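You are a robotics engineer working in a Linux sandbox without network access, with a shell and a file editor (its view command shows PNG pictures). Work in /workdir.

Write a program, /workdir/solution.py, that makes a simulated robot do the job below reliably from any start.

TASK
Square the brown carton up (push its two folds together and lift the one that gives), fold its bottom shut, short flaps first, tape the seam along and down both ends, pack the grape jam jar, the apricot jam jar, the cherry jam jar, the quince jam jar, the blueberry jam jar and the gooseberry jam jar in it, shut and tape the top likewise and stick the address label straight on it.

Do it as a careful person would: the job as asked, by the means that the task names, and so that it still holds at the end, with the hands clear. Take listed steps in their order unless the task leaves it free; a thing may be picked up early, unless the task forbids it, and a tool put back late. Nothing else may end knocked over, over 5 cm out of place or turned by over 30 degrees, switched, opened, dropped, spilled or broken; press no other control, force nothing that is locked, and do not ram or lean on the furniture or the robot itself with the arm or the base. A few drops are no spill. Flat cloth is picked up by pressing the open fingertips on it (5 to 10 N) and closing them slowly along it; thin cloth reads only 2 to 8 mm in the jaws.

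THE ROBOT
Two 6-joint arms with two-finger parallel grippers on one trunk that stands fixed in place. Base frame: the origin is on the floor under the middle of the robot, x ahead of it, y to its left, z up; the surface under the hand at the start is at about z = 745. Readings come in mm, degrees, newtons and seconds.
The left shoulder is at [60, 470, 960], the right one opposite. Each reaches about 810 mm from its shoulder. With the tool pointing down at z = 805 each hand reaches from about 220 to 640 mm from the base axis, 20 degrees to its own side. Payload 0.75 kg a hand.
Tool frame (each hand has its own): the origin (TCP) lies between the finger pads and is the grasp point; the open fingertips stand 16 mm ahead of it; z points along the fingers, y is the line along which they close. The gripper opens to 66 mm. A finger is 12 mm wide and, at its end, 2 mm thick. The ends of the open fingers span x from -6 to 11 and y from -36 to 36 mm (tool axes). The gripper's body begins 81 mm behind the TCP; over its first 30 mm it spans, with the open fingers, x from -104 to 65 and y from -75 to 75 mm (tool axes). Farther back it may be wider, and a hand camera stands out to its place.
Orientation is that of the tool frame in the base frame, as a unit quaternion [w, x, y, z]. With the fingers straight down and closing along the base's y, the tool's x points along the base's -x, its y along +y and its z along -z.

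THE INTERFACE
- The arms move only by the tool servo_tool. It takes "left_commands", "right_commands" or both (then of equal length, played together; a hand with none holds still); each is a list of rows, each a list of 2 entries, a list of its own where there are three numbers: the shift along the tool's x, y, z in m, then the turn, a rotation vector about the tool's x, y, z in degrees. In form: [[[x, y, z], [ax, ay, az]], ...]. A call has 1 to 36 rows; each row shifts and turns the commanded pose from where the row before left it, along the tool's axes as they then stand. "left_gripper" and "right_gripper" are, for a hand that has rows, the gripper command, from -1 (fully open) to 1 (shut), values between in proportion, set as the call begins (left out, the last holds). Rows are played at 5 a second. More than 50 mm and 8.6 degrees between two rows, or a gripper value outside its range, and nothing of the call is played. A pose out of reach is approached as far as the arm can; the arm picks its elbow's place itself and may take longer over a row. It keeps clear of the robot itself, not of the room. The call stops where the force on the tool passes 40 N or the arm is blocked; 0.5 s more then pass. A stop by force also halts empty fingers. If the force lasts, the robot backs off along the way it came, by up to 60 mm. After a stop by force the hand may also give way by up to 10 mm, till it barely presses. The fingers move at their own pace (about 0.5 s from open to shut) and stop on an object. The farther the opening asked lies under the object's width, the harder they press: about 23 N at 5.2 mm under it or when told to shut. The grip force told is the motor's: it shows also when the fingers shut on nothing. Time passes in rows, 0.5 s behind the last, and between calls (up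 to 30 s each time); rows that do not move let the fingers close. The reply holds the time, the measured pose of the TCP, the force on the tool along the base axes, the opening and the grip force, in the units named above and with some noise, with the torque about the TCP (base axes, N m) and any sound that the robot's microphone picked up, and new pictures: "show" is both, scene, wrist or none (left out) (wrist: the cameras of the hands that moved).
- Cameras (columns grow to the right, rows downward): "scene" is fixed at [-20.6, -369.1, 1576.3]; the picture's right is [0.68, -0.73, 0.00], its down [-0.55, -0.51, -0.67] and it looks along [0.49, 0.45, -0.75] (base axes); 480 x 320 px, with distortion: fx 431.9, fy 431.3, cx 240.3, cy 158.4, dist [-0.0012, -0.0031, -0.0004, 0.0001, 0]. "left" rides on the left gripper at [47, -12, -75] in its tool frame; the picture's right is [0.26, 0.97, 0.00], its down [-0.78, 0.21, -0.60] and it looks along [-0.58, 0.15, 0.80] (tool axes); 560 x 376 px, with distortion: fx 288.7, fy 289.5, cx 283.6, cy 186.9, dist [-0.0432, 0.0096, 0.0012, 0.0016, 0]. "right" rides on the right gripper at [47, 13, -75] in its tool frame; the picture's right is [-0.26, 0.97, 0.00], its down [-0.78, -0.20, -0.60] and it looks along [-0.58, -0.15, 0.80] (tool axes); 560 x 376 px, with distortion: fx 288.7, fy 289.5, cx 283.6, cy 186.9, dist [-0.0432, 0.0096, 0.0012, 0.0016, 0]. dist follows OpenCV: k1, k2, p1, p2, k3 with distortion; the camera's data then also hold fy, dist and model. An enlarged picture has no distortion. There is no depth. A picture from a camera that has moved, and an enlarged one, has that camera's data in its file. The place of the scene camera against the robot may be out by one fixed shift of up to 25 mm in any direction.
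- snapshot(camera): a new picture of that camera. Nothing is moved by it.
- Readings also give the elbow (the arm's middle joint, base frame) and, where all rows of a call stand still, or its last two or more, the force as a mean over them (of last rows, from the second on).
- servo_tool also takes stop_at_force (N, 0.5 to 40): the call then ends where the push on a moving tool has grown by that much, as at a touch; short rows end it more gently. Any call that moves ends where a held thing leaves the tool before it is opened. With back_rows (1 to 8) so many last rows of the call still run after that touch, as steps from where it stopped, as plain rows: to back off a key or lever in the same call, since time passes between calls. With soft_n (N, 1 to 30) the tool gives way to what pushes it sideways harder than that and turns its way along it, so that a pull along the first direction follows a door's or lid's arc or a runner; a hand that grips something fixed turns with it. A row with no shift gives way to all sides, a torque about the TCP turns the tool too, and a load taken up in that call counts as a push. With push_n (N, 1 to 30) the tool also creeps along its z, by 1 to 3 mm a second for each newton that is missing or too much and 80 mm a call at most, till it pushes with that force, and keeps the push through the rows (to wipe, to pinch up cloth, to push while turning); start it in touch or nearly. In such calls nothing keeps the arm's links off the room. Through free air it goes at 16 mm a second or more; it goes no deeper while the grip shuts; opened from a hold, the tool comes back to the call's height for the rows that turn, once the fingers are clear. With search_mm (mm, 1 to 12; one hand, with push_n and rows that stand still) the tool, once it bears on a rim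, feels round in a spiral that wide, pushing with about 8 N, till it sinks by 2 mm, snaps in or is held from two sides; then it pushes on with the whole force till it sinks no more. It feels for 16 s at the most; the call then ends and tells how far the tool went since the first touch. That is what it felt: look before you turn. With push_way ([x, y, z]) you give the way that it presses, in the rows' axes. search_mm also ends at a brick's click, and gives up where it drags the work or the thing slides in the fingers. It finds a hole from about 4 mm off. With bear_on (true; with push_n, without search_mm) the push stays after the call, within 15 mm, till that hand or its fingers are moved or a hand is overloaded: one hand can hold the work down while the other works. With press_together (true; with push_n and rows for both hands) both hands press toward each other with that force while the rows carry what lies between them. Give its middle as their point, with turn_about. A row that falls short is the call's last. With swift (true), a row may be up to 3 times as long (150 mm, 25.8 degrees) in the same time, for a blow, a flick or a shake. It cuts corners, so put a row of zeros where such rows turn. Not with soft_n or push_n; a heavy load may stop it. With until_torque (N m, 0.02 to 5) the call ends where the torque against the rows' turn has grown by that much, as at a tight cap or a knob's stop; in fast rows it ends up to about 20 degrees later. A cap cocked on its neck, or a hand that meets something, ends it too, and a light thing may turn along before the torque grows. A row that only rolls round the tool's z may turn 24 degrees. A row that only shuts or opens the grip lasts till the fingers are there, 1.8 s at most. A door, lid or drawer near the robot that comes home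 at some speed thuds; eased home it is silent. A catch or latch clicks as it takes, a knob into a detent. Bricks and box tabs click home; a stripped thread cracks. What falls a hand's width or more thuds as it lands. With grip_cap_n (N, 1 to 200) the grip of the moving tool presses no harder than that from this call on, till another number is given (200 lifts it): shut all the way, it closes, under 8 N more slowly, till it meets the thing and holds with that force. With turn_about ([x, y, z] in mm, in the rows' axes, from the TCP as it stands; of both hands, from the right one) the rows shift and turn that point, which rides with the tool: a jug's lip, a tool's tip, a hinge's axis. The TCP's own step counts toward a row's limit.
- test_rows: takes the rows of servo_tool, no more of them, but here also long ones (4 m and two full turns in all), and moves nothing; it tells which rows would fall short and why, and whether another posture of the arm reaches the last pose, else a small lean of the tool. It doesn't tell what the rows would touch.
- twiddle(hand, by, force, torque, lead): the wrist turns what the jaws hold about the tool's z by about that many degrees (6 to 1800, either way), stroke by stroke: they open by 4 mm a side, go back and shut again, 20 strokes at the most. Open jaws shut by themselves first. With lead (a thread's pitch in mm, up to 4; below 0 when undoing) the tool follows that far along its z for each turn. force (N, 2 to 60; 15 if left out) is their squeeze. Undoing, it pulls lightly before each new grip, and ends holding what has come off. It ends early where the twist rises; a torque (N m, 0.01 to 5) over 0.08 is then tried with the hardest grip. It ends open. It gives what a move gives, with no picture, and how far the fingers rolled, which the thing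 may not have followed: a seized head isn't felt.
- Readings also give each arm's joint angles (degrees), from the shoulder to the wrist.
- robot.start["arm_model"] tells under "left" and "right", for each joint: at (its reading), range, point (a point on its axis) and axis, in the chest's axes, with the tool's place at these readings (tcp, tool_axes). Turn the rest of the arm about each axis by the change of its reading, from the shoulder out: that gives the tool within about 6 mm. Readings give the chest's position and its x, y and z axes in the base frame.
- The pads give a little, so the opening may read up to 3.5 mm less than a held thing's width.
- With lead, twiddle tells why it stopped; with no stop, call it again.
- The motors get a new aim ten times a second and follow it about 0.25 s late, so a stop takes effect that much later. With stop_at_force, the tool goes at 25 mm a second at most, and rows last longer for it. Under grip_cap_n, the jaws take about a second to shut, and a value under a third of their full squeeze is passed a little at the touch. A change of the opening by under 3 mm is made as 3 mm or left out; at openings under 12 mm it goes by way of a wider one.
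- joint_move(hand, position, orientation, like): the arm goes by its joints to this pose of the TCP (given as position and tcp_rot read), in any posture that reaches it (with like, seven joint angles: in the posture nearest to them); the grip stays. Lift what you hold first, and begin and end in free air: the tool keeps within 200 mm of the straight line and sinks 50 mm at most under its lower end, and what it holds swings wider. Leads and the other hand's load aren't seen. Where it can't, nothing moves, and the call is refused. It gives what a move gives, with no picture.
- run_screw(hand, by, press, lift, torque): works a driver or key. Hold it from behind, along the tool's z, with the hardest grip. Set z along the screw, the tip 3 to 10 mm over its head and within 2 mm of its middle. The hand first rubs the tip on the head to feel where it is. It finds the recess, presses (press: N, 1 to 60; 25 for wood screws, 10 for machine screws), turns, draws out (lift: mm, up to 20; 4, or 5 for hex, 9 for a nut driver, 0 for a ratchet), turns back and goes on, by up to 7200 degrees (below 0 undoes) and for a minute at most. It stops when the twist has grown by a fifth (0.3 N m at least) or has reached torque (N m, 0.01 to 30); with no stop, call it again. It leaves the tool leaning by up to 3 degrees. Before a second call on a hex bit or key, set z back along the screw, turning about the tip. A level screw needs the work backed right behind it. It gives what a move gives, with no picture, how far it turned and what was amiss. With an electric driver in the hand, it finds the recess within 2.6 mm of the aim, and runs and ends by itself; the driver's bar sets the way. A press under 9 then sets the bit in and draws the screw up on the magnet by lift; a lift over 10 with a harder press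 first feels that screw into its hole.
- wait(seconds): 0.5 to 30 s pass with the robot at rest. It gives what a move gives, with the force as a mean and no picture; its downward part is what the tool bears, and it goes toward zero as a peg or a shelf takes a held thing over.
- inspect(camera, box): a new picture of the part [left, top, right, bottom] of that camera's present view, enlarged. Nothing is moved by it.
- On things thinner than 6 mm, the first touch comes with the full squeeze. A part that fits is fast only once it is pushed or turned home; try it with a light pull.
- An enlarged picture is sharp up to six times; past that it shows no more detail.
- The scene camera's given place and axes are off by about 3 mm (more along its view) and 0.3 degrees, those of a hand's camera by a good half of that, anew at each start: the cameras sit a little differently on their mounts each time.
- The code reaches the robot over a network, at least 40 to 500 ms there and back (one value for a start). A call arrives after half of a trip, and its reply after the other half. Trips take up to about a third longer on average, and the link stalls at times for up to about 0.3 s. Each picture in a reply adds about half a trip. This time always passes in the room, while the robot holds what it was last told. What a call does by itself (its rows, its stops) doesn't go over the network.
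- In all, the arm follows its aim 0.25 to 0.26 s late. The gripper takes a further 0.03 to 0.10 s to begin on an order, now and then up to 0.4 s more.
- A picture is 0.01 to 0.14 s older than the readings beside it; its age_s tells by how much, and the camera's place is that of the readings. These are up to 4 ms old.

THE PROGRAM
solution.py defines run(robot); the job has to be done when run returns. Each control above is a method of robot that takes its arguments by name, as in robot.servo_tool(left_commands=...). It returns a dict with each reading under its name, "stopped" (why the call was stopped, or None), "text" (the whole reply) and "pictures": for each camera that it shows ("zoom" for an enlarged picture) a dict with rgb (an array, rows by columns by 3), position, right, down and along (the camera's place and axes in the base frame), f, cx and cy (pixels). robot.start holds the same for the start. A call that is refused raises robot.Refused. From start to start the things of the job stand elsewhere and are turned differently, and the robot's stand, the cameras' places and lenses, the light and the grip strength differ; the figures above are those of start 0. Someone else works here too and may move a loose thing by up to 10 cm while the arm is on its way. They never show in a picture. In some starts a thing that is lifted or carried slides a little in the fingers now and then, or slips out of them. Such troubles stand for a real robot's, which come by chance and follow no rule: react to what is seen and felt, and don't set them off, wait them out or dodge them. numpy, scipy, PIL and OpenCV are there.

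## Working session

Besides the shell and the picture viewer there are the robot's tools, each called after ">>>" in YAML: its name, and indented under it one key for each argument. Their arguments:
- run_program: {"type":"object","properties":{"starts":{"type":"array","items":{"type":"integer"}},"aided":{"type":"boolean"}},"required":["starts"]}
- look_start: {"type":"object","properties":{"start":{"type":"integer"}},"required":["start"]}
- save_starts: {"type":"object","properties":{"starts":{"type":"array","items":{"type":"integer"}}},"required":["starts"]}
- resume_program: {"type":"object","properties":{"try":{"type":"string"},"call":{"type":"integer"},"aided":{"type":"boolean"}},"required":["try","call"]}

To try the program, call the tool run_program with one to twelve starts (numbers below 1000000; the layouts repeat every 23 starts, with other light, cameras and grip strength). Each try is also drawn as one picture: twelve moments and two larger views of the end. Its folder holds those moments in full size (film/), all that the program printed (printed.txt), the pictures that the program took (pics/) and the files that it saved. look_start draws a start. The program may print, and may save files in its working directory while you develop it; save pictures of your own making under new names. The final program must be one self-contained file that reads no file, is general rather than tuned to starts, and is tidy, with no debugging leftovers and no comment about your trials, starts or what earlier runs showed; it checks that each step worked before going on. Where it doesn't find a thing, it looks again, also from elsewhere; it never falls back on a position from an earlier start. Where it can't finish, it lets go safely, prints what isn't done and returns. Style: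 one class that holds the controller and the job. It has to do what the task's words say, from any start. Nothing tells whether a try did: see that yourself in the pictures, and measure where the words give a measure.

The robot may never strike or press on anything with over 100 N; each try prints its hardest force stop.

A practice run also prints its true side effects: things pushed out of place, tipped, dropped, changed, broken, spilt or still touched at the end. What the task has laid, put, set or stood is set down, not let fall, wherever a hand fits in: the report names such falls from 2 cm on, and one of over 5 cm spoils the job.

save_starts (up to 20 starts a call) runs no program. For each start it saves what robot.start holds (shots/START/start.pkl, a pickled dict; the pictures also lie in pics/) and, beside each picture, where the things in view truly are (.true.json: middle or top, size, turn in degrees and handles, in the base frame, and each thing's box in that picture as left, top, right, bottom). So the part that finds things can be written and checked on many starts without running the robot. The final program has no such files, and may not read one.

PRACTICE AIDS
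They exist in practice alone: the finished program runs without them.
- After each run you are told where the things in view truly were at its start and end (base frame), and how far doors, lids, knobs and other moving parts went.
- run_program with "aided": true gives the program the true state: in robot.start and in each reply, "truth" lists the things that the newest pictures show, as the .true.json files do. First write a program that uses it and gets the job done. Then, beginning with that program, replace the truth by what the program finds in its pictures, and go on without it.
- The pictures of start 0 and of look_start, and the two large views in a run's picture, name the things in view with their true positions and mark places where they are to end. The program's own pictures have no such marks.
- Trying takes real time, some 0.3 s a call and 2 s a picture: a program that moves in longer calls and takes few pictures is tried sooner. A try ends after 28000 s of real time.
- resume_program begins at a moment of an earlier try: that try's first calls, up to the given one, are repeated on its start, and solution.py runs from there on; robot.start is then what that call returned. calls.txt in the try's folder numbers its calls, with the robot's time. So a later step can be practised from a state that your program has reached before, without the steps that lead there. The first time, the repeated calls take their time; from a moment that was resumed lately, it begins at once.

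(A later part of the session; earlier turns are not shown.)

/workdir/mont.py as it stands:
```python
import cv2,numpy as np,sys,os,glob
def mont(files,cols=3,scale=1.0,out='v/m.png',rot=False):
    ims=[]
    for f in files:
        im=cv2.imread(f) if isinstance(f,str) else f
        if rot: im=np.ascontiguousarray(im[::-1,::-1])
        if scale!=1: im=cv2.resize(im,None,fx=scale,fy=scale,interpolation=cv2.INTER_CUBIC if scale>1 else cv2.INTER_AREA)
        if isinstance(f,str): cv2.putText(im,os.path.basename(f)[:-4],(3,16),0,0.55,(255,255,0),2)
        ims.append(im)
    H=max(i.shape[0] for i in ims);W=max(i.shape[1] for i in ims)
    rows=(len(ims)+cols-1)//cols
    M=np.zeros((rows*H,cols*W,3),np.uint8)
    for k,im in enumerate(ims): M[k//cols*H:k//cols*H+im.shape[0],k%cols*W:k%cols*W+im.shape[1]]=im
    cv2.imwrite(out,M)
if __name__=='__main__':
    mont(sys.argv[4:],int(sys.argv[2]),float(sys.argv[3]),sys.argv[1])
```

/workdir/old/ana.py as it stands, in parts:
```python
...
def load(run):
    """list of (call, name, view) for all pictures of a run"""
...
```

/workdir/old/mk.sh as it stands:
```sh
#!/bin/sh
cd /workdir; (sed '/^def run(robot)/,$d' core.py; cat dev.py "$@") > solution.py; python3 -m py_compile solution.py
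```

```bash
cd /workdir && D=$(ls -dt runs/* | head -1); grep -v '^\.' $D/log.txt | cut -c1-300 | tail -8; python3 - $D <<'E'
import pickle,sys
D=pickle.load(open(sys.argv[1]+'/data.pkl','rb'))
for v in D[0]['views']: print(v['hand'][0],[n[:9] for n in v['truth'] if 'flap' not in n and 'wall' not in n and n not in 'grape apricot cherry quince blueberry gooseberry'],end='')
E
python3 mont.py v/a.png 5 0.55 $(ls $D/pics/*left.png $D/pics/*right.png | grep -v /000_)
```

```text
== 0 finding the things
MARK 0 call 0 t0 cpu0
calibrated 1968 0.81 [[-0.12, -0.51, 0.19, 1.58, -1.33, -0.19, 0.82, 1.99, -1.26, -0.16, -0.03, -0.02, 1.33, 0.67], [-1.85, 0.48, 0.07, 3.03, 2.44, 3.49, -0.46, 0.8, -0.35, -0.03, -0.12, 0.0, -0.73, -0.59]]
  BOX 386 37 y0.4 r90 k2.0 [0 0 0 0|0 0 0 0]  guess same
== 1 opening the carton
MARK 1 call 47 t78 cpu8
l ['inside', 'address l', 'red tape ', 'jam jar b', 'label fee']l ['inside', 'address l', 'red tape ', 'jam jar b', 'label fee']l ['inside', 'address l', 'red tape ', 'jam jar b', 'label fee']l ['inside', 'address l', 'red tape ', 'jam jar b']l ['brown car', 'inside', 'address l', 'jam jar b', 'red tape ']l ['inside', 'address l', 'jam jar b']l ['inside', 'address l', 'red tape ']l ['inside', 'address l', 'red tape ']l ['inside', 'address l', 'red tape ', 'jam jar b', 'label fee']r ['inside', 'address l', 'red tape ', 'jam jar b', 'label fee']r ['inside', 'address l', 'red tape ', 'jam jar b', 'label fee']r ['inside', 'address l', 'label fee', 'jam jar b', 'red tape ']r ['inside', 'address l', 'label fee', 'jam jar b']r ['inside', 'address l', 'red tape ', 'label fee', 'jam jar b']r ['inside', 'address l', 'label fee', 'jam parce', 'red tape ']r ['inside', 'address l', 'jam jar b']r ['inside', 'address l', 'label fee', 'jam parce']r ['inside', 'address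 l', 'red tape ', 'label fee', 'jam jar b']
```

View /workdir/v/a.png

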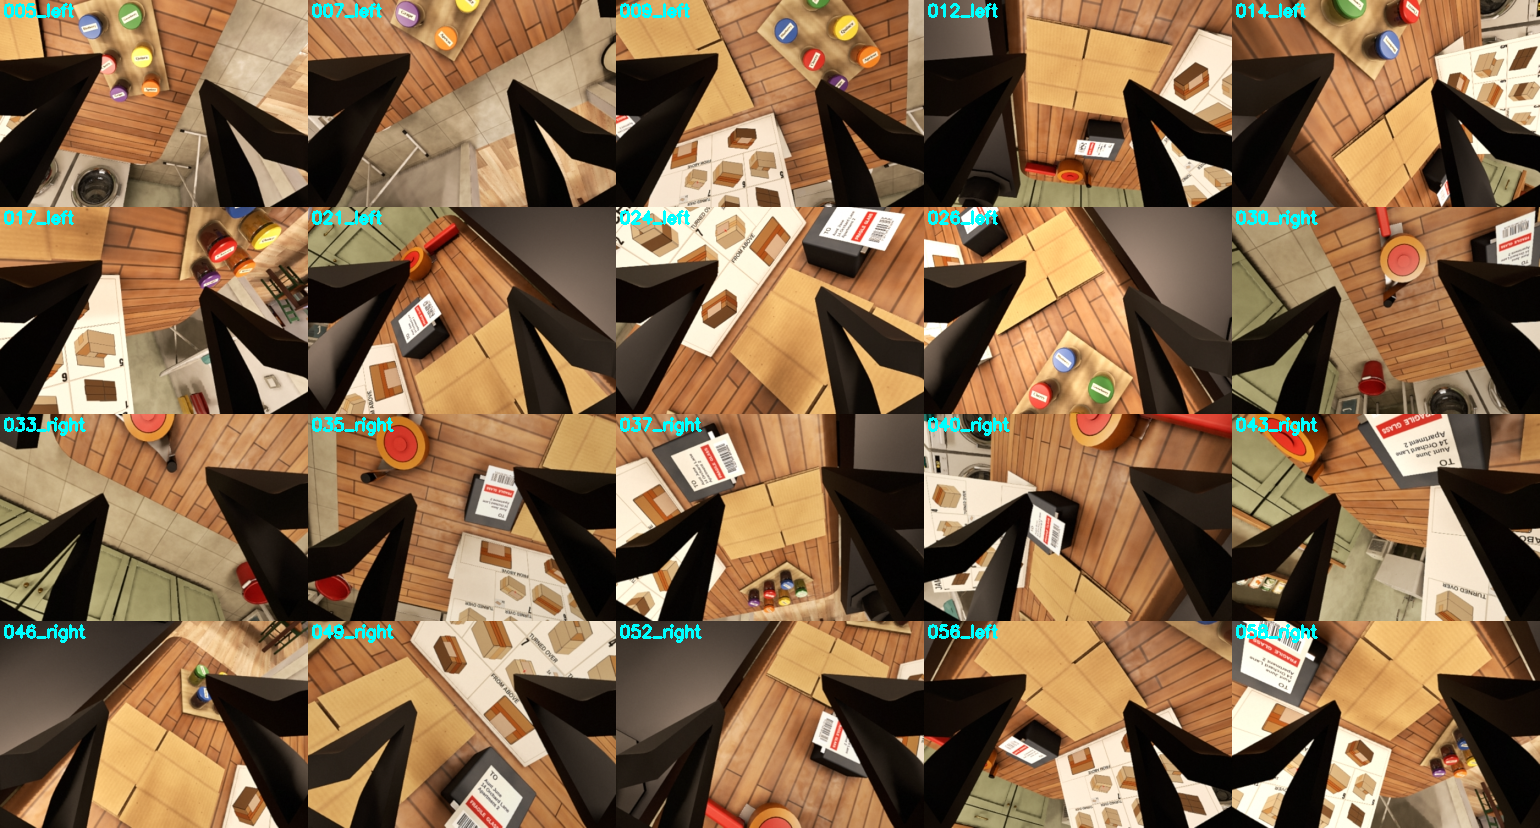

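```bash
cd /workdir && ls && wc -l p*.py dev2.py && cat mk.sh
```

```text
__pycache__
cal.pkl
cal10.py
cal11.py
cal12.py
cal8.py
cal9.py
core.py
des.py
dev.py
dev2.py
dry.py
drysum.sh
gun.py
lay.py
m1.py
m2.py
m3.py
m4.py
mk.sh
mont.py
old
p1_geo.py
p2_img.py
p3_ctl.py
p4_vis.py
p5_job.py
pics
runs
savecal.py
shots
show.sh
sk.py
solution.py
start0
v
  470 p1_geo.py
   73 p2_img.py
  272 p3_ctl.py
   87 p4_vis.py
  586 p5_job.py
  184 dev2.py
 1672 total
#!/bin/sh
# mk.sh ["RESUME=(..)"] : dev build
cd /workdir; (cat p1_geo.py p2_img.py p3_ctl.py p4_vis.py p5_job.py dev2.py; for a in "$@"; do echo "$a"; done) > solution.py; python3 -m py_compile solution.py
```

```bash
cd /workdir && cat p1_geo.py
```

```text
"""Set up a flat carton, pack six jam jars in it, tape it shut and label it."""
from functools import cache, partial
from heapq import heappop, heappush
from itertools import product, takewhile

import cv2
import numpy as np
from scipy.optimize import least_squares, linear_sum_assignment
from scipy.spatial.transform import Rotation

HANDS = ("left", "right")
SIDE = {"left": -1, "right": 1}
EX, EY, EZ = np.eye(3)
TABLE = 745.0

# The arm: its six joints leave out the third reading, which never moves.
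LIMITS = np.array([[-175, 175], [-104, 70], [2, 178], [-175, 175], [-105, 126], [-175, 175.0]])
PEDESTAL, UPPER_ARM, FOREARM, HAND, ELBOW_BEND = 127.0, 305.94, 300.0, 199.7, 11.31
FRICTION = np.array([0.245, 0.19, 0.41, 0.09, 0.09, 0.26])
FRICTION_OF_LOAD = np.array([0, 0.37, 0, 0, 0, 0])
SOFTNESS = np.array([0.65, 0.169, 0.144, 0.58, 0.412, 0.93])
LEVERS = np.array([8, 8, 6, 3, 3.5, 0.8])
TIP = np.array([3, 0, 16.0])
CAMERA = np.array([47, 0, -75.0])
NO_LOAD = 0.0, np.zeros(3), np.zeros((0, 3))

# The carton: half its inner length and width, its board, and its flaps (long, short).
LONG, SHORT, BOARD = 100.0, 70.0, 3.5
HINGE, FLAP = (48.5, 44.5), (70.0, 71.0)
OPEN, SHUT = (0, 0, 0, 0), (90, 90, 90, 90)
WORK_YAW = -31.5

# The jars in the order of packing, and where they go in the carton.
JARS = ("grape", "apricot", "cherry", "quince", "blueberry", "gooseberry")
SLOTS = ((1, -1), (-1, -1), (1, 1), (-1, 1), (0, -1), (0, 1))
JAR_RADIUS, JAR_HEIGHT, LID_LEVEL = 25.0, 57.0, TABLE + 67

# The tape gun in its own frame: from the middle of the handle, x toward the roller and z along the roll's axis.
ROLL, ROLLER = np.array([126, 24, 0.0]), np.array([234.5, -34, 0.0])
GUN_LEVEL, GUN_MASS, GUN_CENTRE = TABLE + 29, 0.62, np.array([109, 28, 0.0])

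LABEL_LENGTH, LABEL_WIDTH, LABEL_LEVEL = 114.0, 76.0, TABLE + 75


# ---------------------------------------------------------------------- vectors and poses

def vec(*a):
    return np.array(a, float)


def unit(v):
    return np.asarray(v, float) / np.linalg.norm(v)


def rot(axis, degrees=1.0):
    return cv2.Rodrigues(np.asarray(axis, float) * np.radians(degrees))[0]


def rotvec(R):
    return Rotation.from_matrix(R).as_rotvec(degrees=True)


def cos(degrees):
    return np.cos(np.radians(degrees))


def sin(degrees):
    return np.sin(np.radians(degrees))


def wrap(degrees):
    return (degrees + 180) % 360 - 180


def heading(yaw):
    return vec(cos(yaw), sin(yaw), 0)


def yaw_of(way):
    return np.degrees(np.arctan2(way[1], way[0]))


def slant(toward, lean):
    """The way down, leaning by so many degrees toward a level way."""
    return toward * sin(lean) - EZ * cos(lean)


def frame(z, x=None, y=None):
    """Axes with the given z, and x or y as near as may be to the one given."""
    z = unit(z)
    if x is None:
        x = np.cross(y, z)
    x = unit(x - z * (z @ x))
    return np.c_[x, np.cross(z, x), z]


def down(yaw=0.0, pitch=0.0, roll=0.0):
    """Tool axes with the fingers down; a negative pitch leans them toward the yaw's way."""
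    return rot(EZ, yaw) @ rot(EY, pitch) @ rot(EX, roll) @ np.diag([-1.0, 1, -1])


def tips_at(point, R):
    """The pose that has the middle of the fingertips at the point."""
    return point - R @ TIP, R


def moved(pose, by):
    return pose[0] + by, pose[1]


def backed(pose, distance):
    return moved(pose, -distance * pose[1][:, 2])


def fork(point, way, lean, side, roll, width):
    """The rear finger's pad at the point, to push along a level way; the hand leans back, and aside by `side`."""
    R = rot(way, side) @ frame(slant(way, lean), x=roll * np.cross(way, EZ))
    across = R[:, 1] * np.sign(R[:, 1] @ way)
    return tips_at(point + across * width / 2 + 6 * abs(sin(side)) * EZ, R)


def claw(point, way, aside, rise, roll):
    """One open finger's pad at the point, facing along the way and upward; the hand comes in from aside."""
    face = (way * cos(12) - aside * sin(12)) * cos(22) + EZ * sin(22)
    level = unit(np.cross(EZ, face))
    level *= np.sign(level @ aside)
    upward = np.cross(face, level)
    back = level * cos(rise) + upward * np.sign(upward[2]) * sin(rise)
    R = frame(-back * cos(5) - face * sin(5), y=roll * (face * cos(5) - back * sin(5)))
    return tips_at(point + R @ vec(-6 * np.sign(R[:, 0] @ way), 33 * roll, 0), R)


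def looking(target, yaw, rise, distance, roll=0):
    """The pose from which the hand's camera sees the target clear of the fingers."""
    way = slant(heading(yaw), 90 - rise)
    R = rot(way, roll) @ down(yaw, rise - 66)
    return target - distance * way - R @ CAMERA, R


def line(start, waypoints, step=30.0, turn=6.0, about=TIP):
    """Poses along straight legs, on which the tool point `about` moves evenly."""
    (p0, R0), poses = start, []
    for p, R in waypoints:
        v, a, b = rotvec(R0.T @ R), p0 + R0 @ about, p + R @ about
        n = int(np.ceil(max(1, np.linalg.norm(p - p0) / step, np.linalg.norm(v) / turn)))
        for t in np.arange(1, n + 1) / n:
            Rt = R0 @ rot(v, t)
            poses.append((a + (b - a) * t - Rt @ about, Rt))
        p0, R0 = p, R
    return poses


def best(options, score, enough=10.0):
    """The first option that scores enough, else the best one, with its score."""
    top = None, -999.0
    for option in options:
        value = score(option)
        if value >= enough:
            return option, value
        if value > top[1] + 0.3:
            top = option, value
    return top


# ---------------------------------------------------------------------- the arms

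def arm_at(hand, tilt=(0, 0)):
    """An arm's side, shoulder and base axes, with its pedestal tilted about x and y."""
    axes = rot((*tilt, 0))
    return SIDE[hand], vec(60, -470 * SIDE[hand], 960 - PEDESTAL) + PEDESTAL * axes[:, 2], axes


AS_READ = {hand: arm_at(hand) for hand in HANDS}


def chain(arm, q):
    """Elbow, wrist, tool axes and joint axes at these joint angles."""
    s, shoulder, base = arm
    R1 = base @ rot(EZ, s * q[0])
    R3 = R1 @ rot(EY, q[1] + q[2])
    R4 = R3 @ rot(EZ, s * q[3])
    R = R4 @ rot(EY, q[4]) @ rot(EZ, s * q[5])
    elbow = shoulder + R1 @ vec(sin(q[1] + ELBOW_BEND), 0, cos(q[1] + ELBOW_BEND)) * UPPER_ARM
    axes = np.array([s * R1[:, 2], R1[:, 1], R1[:, 1], s * R3[:, 2], R4[:, 1], s * R[:, 2]])
    return elbow, elbow + R3[:, 2] * FOREARM, R, axes


def fk(arm, q):
    _, wrist, R, _ = chain(arm, q)
    return wrist + R[:, 2] * HAND, R


def ik(arm, pose, near=None, flip=0):
    """Joint angles for a pose: those nearest to `near`, else with the given wrist flip; None if out of reach."""
    (s, shoulder, base), (p, R) = arm, pose
    w = (p - R[:, 2] * HAND - shoulder) @ base
    d = np.linalg.norm(w)
    if not 60 < d < UPPER_ARM + FOREARM - 1:
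        return None
    lift = np.degrees(np.arccos((UPPER_ARM**2 + d * d - FOREARM**2) / (2 * UPPER_ARM * d)))
    bend = np.degrees(np.arccos((UPPER_ARM**2 + FOREARM**2 - d * d) / (2 * UPPER_ARM * FOREARM)))
    q1, q2, q3 = yaw_of(w), np.degrees(np.arccos(w[2] / d)) - lift - ELBOW_BEND, 180 - bend + ELBOW_BEND
    M = (base @ rot(EZ, q1) @ rot(EY, q2 + q3)).T @ R
    q4, q5, q6 = yaw_of(M[:, 2]), np.degrees(np.arccos(np.clip(M[2, 2], -1, 1))), yaw_of((-M[2, 0], M[2, 1]))
    both = [vec(s * q1, q2, q3, s * q4, q5, s * q6),
            vec(s * q1, q2, q3, s * wrap(q4 + 180), -q5, s * wrap(q6 + 180))]
    if near is None:
        return both[flip]
    return min((near + wrap(q - near) for q in both), key=lambda q: abs(q - near).sum())


def follow(arm, poses, q):
    """Joint angles along the poses, going on from q; None if one is out of reach."""
    angles = []
    for pose in poses:
        q = None if q is None else ik(arm, pose, q)
        if q is None:
            return None
        angles.append(q)
    return np.array(angles)


def margin(q):
    """Degrees left to the nearest joint limit."""
    return -999.0 if q is None else min((q - LIMITS[:, 0]).min(), (LIMITS[:, 1] - q).min())


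def comfort(angles):
    """How far a run of joint angles keeps from the limits, a straight wrist and a straight elbow."""
    if angles is None:
        return -999.0
    return 2 * min(margin(angles) - 6, (angles[:, 4] * np.sign(angles[0, 4])).min() - 10, angles[:, 2].min() - 28)


def sag(arm, q, load, push):
    """Degrees by which each joint gives way to gravity and to the tool's push.

    The load is a mass and its place in the tool; the push is a force in the base frame and its place in the tool.
    """
    elbow, wrist, R, axes = chain(arm, q)
    shoulder, weight = arm[1], -9.81 * EZ
    forces = [((shoulder + elbow) / 2, 0.55 * weight), ((elbow + wrist) / 2, 0.78 * weight),
              (wrist + R @ vec(-9, 0, 95), 0.87 * weight), (wrist + R @ (load[1] + HAND * EZ), load[0] * weight),
              (wrist + R @ (push[3:] + HAND * EZ), -push[:3])]
    places, forces = np.array(forces).transpose(1, 0, 2)
    pivots = zip([shoulder] * 2 + [elbow] + [wrist] * 3, (0, 0, 1, 2, 2, 2), axes)
    return SOFTNESS * [np.cross(places[k:] - pivot, forces[k:]).sum(0) @ axis for pivot, k, axis in pivots] / 1000


# ---------------------------------------------------------------------- shapes and distances

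def block(low, high, place=(0, 0, 0), axes=np.eye(3)):
    """A box from corner to corner in the given frame, as its middle, axes and half sizes."""
    low, high = vec(*low), vec(*high)
    return place + axes @ (low + high) / 2, axes, abs(high - low) / 2


def skin(blocks, spacing=20.0):
    """Points all over the faces of the blocks."""
    points = []
    for middle, axes, half in blocks:
        grid = np.stack(np.meshgrid(*[np.linspace(-1, 1, 2 + int(2 * h / spacing)) for h in half]), -1).reshape(-1, 3)
        points.append(middle + (grid[abs(grid).max(1) == 1] * half) @ axes.T)
    return np.concatenate(points)


def gaps(points, blocks):
    """Each point's distance from the nearest block; negative inside one."""
    out = np.full(len(points), 99.0)
    centre, radius = (points.max(0) + points.min(0)) / 2, np.linalg.norm(np.ptp(points, axis=0)) / 2
    for middle, axes, half in blocks:
        if (abs((centre - middle) @ axes) - half).max() < radius + 40:
            d = abs((points - middle) @ axes) - half
            out = np.minimum(out, np.sqrt((np.maximum(d, 0) ** 2).sum(1)) + np.minimum(d.max(1), 0))
    return out


# The gripper's body in the tool frame: rail, hand camera, depth camera and motor.
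BODY = [block((-22, -75, -108), (22, 75, -81)), block((20, -28, -104), (65, 28, -76)),
        block((-104, -23, -147), (-40, 23, -103)), block((-42, -32, -200), (28, 32, -108))]
BODY_SKIN = skin(BODY, 24)
PLATFORM = block((-300, -700, 774), (184, 700, 840))
TABLE_TOP = block((0, -900, TABLE - 99), (999, 900, TABLE))
GUN = [block((-65, -11, -15), (70, 11, 15)), block((70, -30, -29), (180, 78, 29)),
       block((150, -47, -29), (246, 0, 29))]


def finger_skin(width):
    """Points on the edges of both tapered fingers, from their tips back."""
    t = np.linspace(0, 90, 10)
    x, inner, outer = np.minimum(6 + 0.33 * t, 30), 0.09 * t, np.minimum(2 + 0.42 * t, 24)
    return np.stack([np.c_[TIP[0] + a * x, b * (width / 2 + y), TIP[2] - t]
                     for a in (-1, 1) for b in (-1, 1) for y in (inner, outer)], 1).reshape(-1, 3)


def clearance(arm, q, blocks, width=66.0):
    """The distance of hand and forearm from the blocks; only the fingers may come down to the table."""
    elbow, wrist, R, _ = chain(arm, q)
    hand = wrist + (np.r_[BODY_SKIN, finger_skin(width)] + HAND * EZ) @ R.T
    return min(gaps(hand, blocks).min(), gaps(np.linspace(wrist, elbow, 9), blocks).min() - 42,
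               hand[:len(BODY_SKIN), 2].min() - TABLE)


def arm_blocks(arm, q):
    elbow, wrist, R, _ = chain(arm, q)
    p = wrist + HAND * R[:, 2]
    return [(p + R @ middle, R, half) for middle, _, half in BODY] + [
        block((-20, -45, -81), (20, 45, -20), p, R),
        block((-40, -40, -30), (40, 40, FOREARM), wrist, frame(elbow - wrist, x=EZ + 0.01))]


# ---------------------------------------------------------------------- the carton

def carton(x, y, yaw, roll=0, skew=90, upper=OPEN, lower=OPEN):
    """A carton's state. Its own z runs from the lower to the upper flaps; `skew` is 90 when it is square.

    The flaps are given by how far they are folded in, on the walls at its -y, +x, +y and -x.
    """
    return vec(x, y, yaw, roll, skew, *upper, *lower)


def carton_corners(state):
    side = vec(cos(state[4]), sin(state[4]), 0)
    return [a * LONG * EX + b * SHORT * side for a, b in ((-1, -1), (1, -1), (1, 1), (-1, 1))]


def own_plates(state):
    """The four walls and the eight flaps as blocks, in the carton's own frame."""
    corners, walls, flaps = carton_corners(state), [], [[], []]
    for k in range(4):
        a, b = corners[k], corners[(k + 1) % 4]
        half, hinge = (LONG, SHORT)[k % 2], HINGE[k % 2]
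        along = (b - a) / (2 * half)
        axes = np.array([[along[0], -along[1], 0], [along[1], along[0], 0], [0, 0, 1]])
        middle = (a + b) / 2 - BOARD / 2 * axes[:, 1]
        walls.append((middle, axes, vec(half, BOARD / 2, hinge)))
        for end, sign in enumerate((1, -1)):
            turned = axes @ rot(EX, -sign * state[5 + 4 * end + k])
            flaps[end].append((middle + sign * (hinge * EZ + FLAP[k % 2] / 2 * turned[:, 2]), turned,
                               vec(half - 2, BOARD / 2, FLAP[k % 2] / 2)))
    return walls + flaps[0] + flaps[1]


def carton_pose(state, own=None):
    """The carton's middle and axes as it rests on the table."""
    K = rot(EZ, state[2]) @ rot(EX, state[3])
    lowest = min(K[2] @ middle - abs(K[2] @ axes) @ half for middle, axes, half in own or own_plates(state))
    return vec(state[0], state[1], TABLE - lowest), K


def plates(state):
    own = own_plates(state)
    M, K = carton_pose(state, own)
    return [(M + K @ middle, K @ axes, half) for middle, axes, half in own]


def hinge_of(M, way, long):
    """The middle of the upper hinge whose flap folds along the way."""
    return M - ((SHORT if long else LONG) + BOARD / 2) * way + HINGE[not long] * EZ


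def on_flap(M, way, long, angle, radius):
    """A point on the outside of that flap, folded in by the angle."""
    return hinge_of(M, way, long) + rot(np.cross(EZ, way), angle) @ (radius * EZ - BOARD / 2 * way)


def pinching(M, way, long, angle, radius, along, lean, roll):
    """The jaws on that flap, from above and leaning along it."""
    edge = np.cross(EZ, way)
    turn = rot(edge, angle)
    return tips_at(hinge_of(M, way, long) + turn @ (radius * EZ + along * edge),
                   turn @ frame(slant(edge, lean), y=roll * way))


def changed(state, place=None, yaw=None, roll=None, skew=None, upper=None):
    new = state.copy()
    for part, value in ((slice(2), place), (2, yaw), (3, roll), (4, skew), (slice(5, 9), upper)):
        if value is not None:
            new[part] = value
    return new


def outline(*states):
    return np.concatenate([skin(plates(state), 40) for state in states])


def ground(state):
    """The point of the table under the carton's middle, and the level ways along and across the carton."""
    return vec(state[0], state[1], TABLE), heading(state[2]), heading(state[2] + 90)


def diagonal(skew):
    """The length of the diagonal between the two folds, and its angle from the long walls."""
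    half = LONG * EX + SHORT * heading(skew)
    return 2 * np.linalg.norm(half), yaw_of(half)


# ---------------------------------------------------------------------- how the hands meet the carton

def squeezing(hand, turn, along, state, gap=0, up=0):
    """Both open fingers against the edge of the flat that faces this way from its length."""
    middle, out, edge = ground(changed(state, yaw=state[2] + turn))
    half = LONG + SHORT + 2 if turn % 180 == 0 else HINGE[0] + FLAP[0]
    out = out * -SIDE[hand]
    return tips_at(middle + along * edge + (half + gap + 6) * out + (2 + up) * EZ, frame(slant(-out, 8), x=-out))


def pinning(side, state, turn, roll, across, height):
    """The shut fingers, aslant, on the ledge by which the flat's lower flap juts out on the right (side 1) or left."""
    middle, u, v = ground(state)
    v = side * v
    way = rot(EZ, side * turn) @ v
    R = frame(slant(way, 45), x=roll * np.cross(way, EZ))
    point = middle - 80 * u - (across + 6 * abs(sin(turn))) * v + height * EZ
    return tips_at(point - 1.6 * R[:, 1] * np.sign(R[:, 1] @ way), R)


def hooking(side, aside, rise, state, angle, beyond=0, radius=2 * SHORT):
    """One finger behind the flat's far fold, which has risen by the angle."""
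    middle, u, v = ground(state)
    point = middle + (LONG - SHORT + beyond + radius * cos(angle)) * u + side * aside * v + radius * sin(angle) * EZ
    return claw(point, -u, side * v, rise, side)


def cradling(hand, place, skew, gap=0):
    """The half-open jaws round a fold of the standing tube, whose folds lie left and right of the place."""
    length, angle = diagonal(skew)
    out = -SIDE[hand] * heading(90 - angle + skew / 2)
    point = vec(*place, TABLE + 138) - SIDE[hand] * (length / 2 + gap) * EY
    R = frame(slant(-out, 60), x=-EZ)
    return tips_at(point + out * (BOARD - 13 * cos(skew / 2)) / sin(skew / 2) + 6 * R[:, 0] * np.sign(R[:, 0] @ out), R)


def carrying(start, end, lift, flap, along, turn, pitch, roll):
    """Poses that take an upper long flap in the jaws, lift the carton by it and set it down in another state."""
    own, poses = own_plates(start), []
    point, grasp = own[flap][0] + vec(along, 0, HINGE[0] + 12), frame(rot(EY, turn) @ -EZ, y=roll * EY)
    for t in np.linspace(0, 1, 13):
        M, K = carton_pose(start + (end - start) * t, own)
        poses.append(tips_at(M + K @ point, K @ grasp))
    taking = poses[0][0] + pitch / 6 * EZ, rot(heading(start[2]), np.sign(end[3] - start[3]) * pitch) @ poses[0][1]
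    held = [moved(pose, lift * EZ) for pose in poses[round(pitch / 7.5):]]
    return [backed(taking, 75), taking, *held, moved(poses[-1], 8 * EZ), poses[-1], backed(poses[-1], 80)]


def folding(M, way, long, width, along, lean, side, roll, angle, radius, out=0):
    """A finger's pad on the outside of a flap."""
    point = on_flap(M, way, long, angle, radius) + along * np.cross(EZ, way) - out * way
    return fork(point, way, lean, side, roll, width)


def creeping(M, way, along, side, roll, angle, radius, out=0, lean=None):
    """The shut fingers on the outside of a long flap, with the hand far over to one end of it."""
    edge = np.cross(EZ, way)
    lean = np.interp(angle, (0, 90), (28, 10)) if lean is None else lean
    point = on_flap(M, way, True, angle, radius) + along * edge - out * way + 6 * sin(side) * EZ
    return tips_at(point, rot(edge, -lean) @ frame(slant(edge, side), y=roll * way))


def tipping(hand, roll, point, yaw, swing, gap):
    """A finger's pad on an end wall, level with the point."""
    way = -SIDE[hand] * heading(yaw)
    R = rot(heading(yaw), -swing) @ frame(slant(way, 30), x=roll * heading(yaw + 90))
    return tips_at(point - (LONG + BOARD + gap) * way + 33 * R[:, 1] * np.sign(R[:, 1] @ way), R)


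def gun_axes(u, tilt):
    """The gun's axes as it runs against the way u, roller down; a negative tilt has the roller trail."""
    x, z = slant(-u, tilt), np.cross(u, EZ)
    return np.c_[x, np.cross(z, x), z]
```

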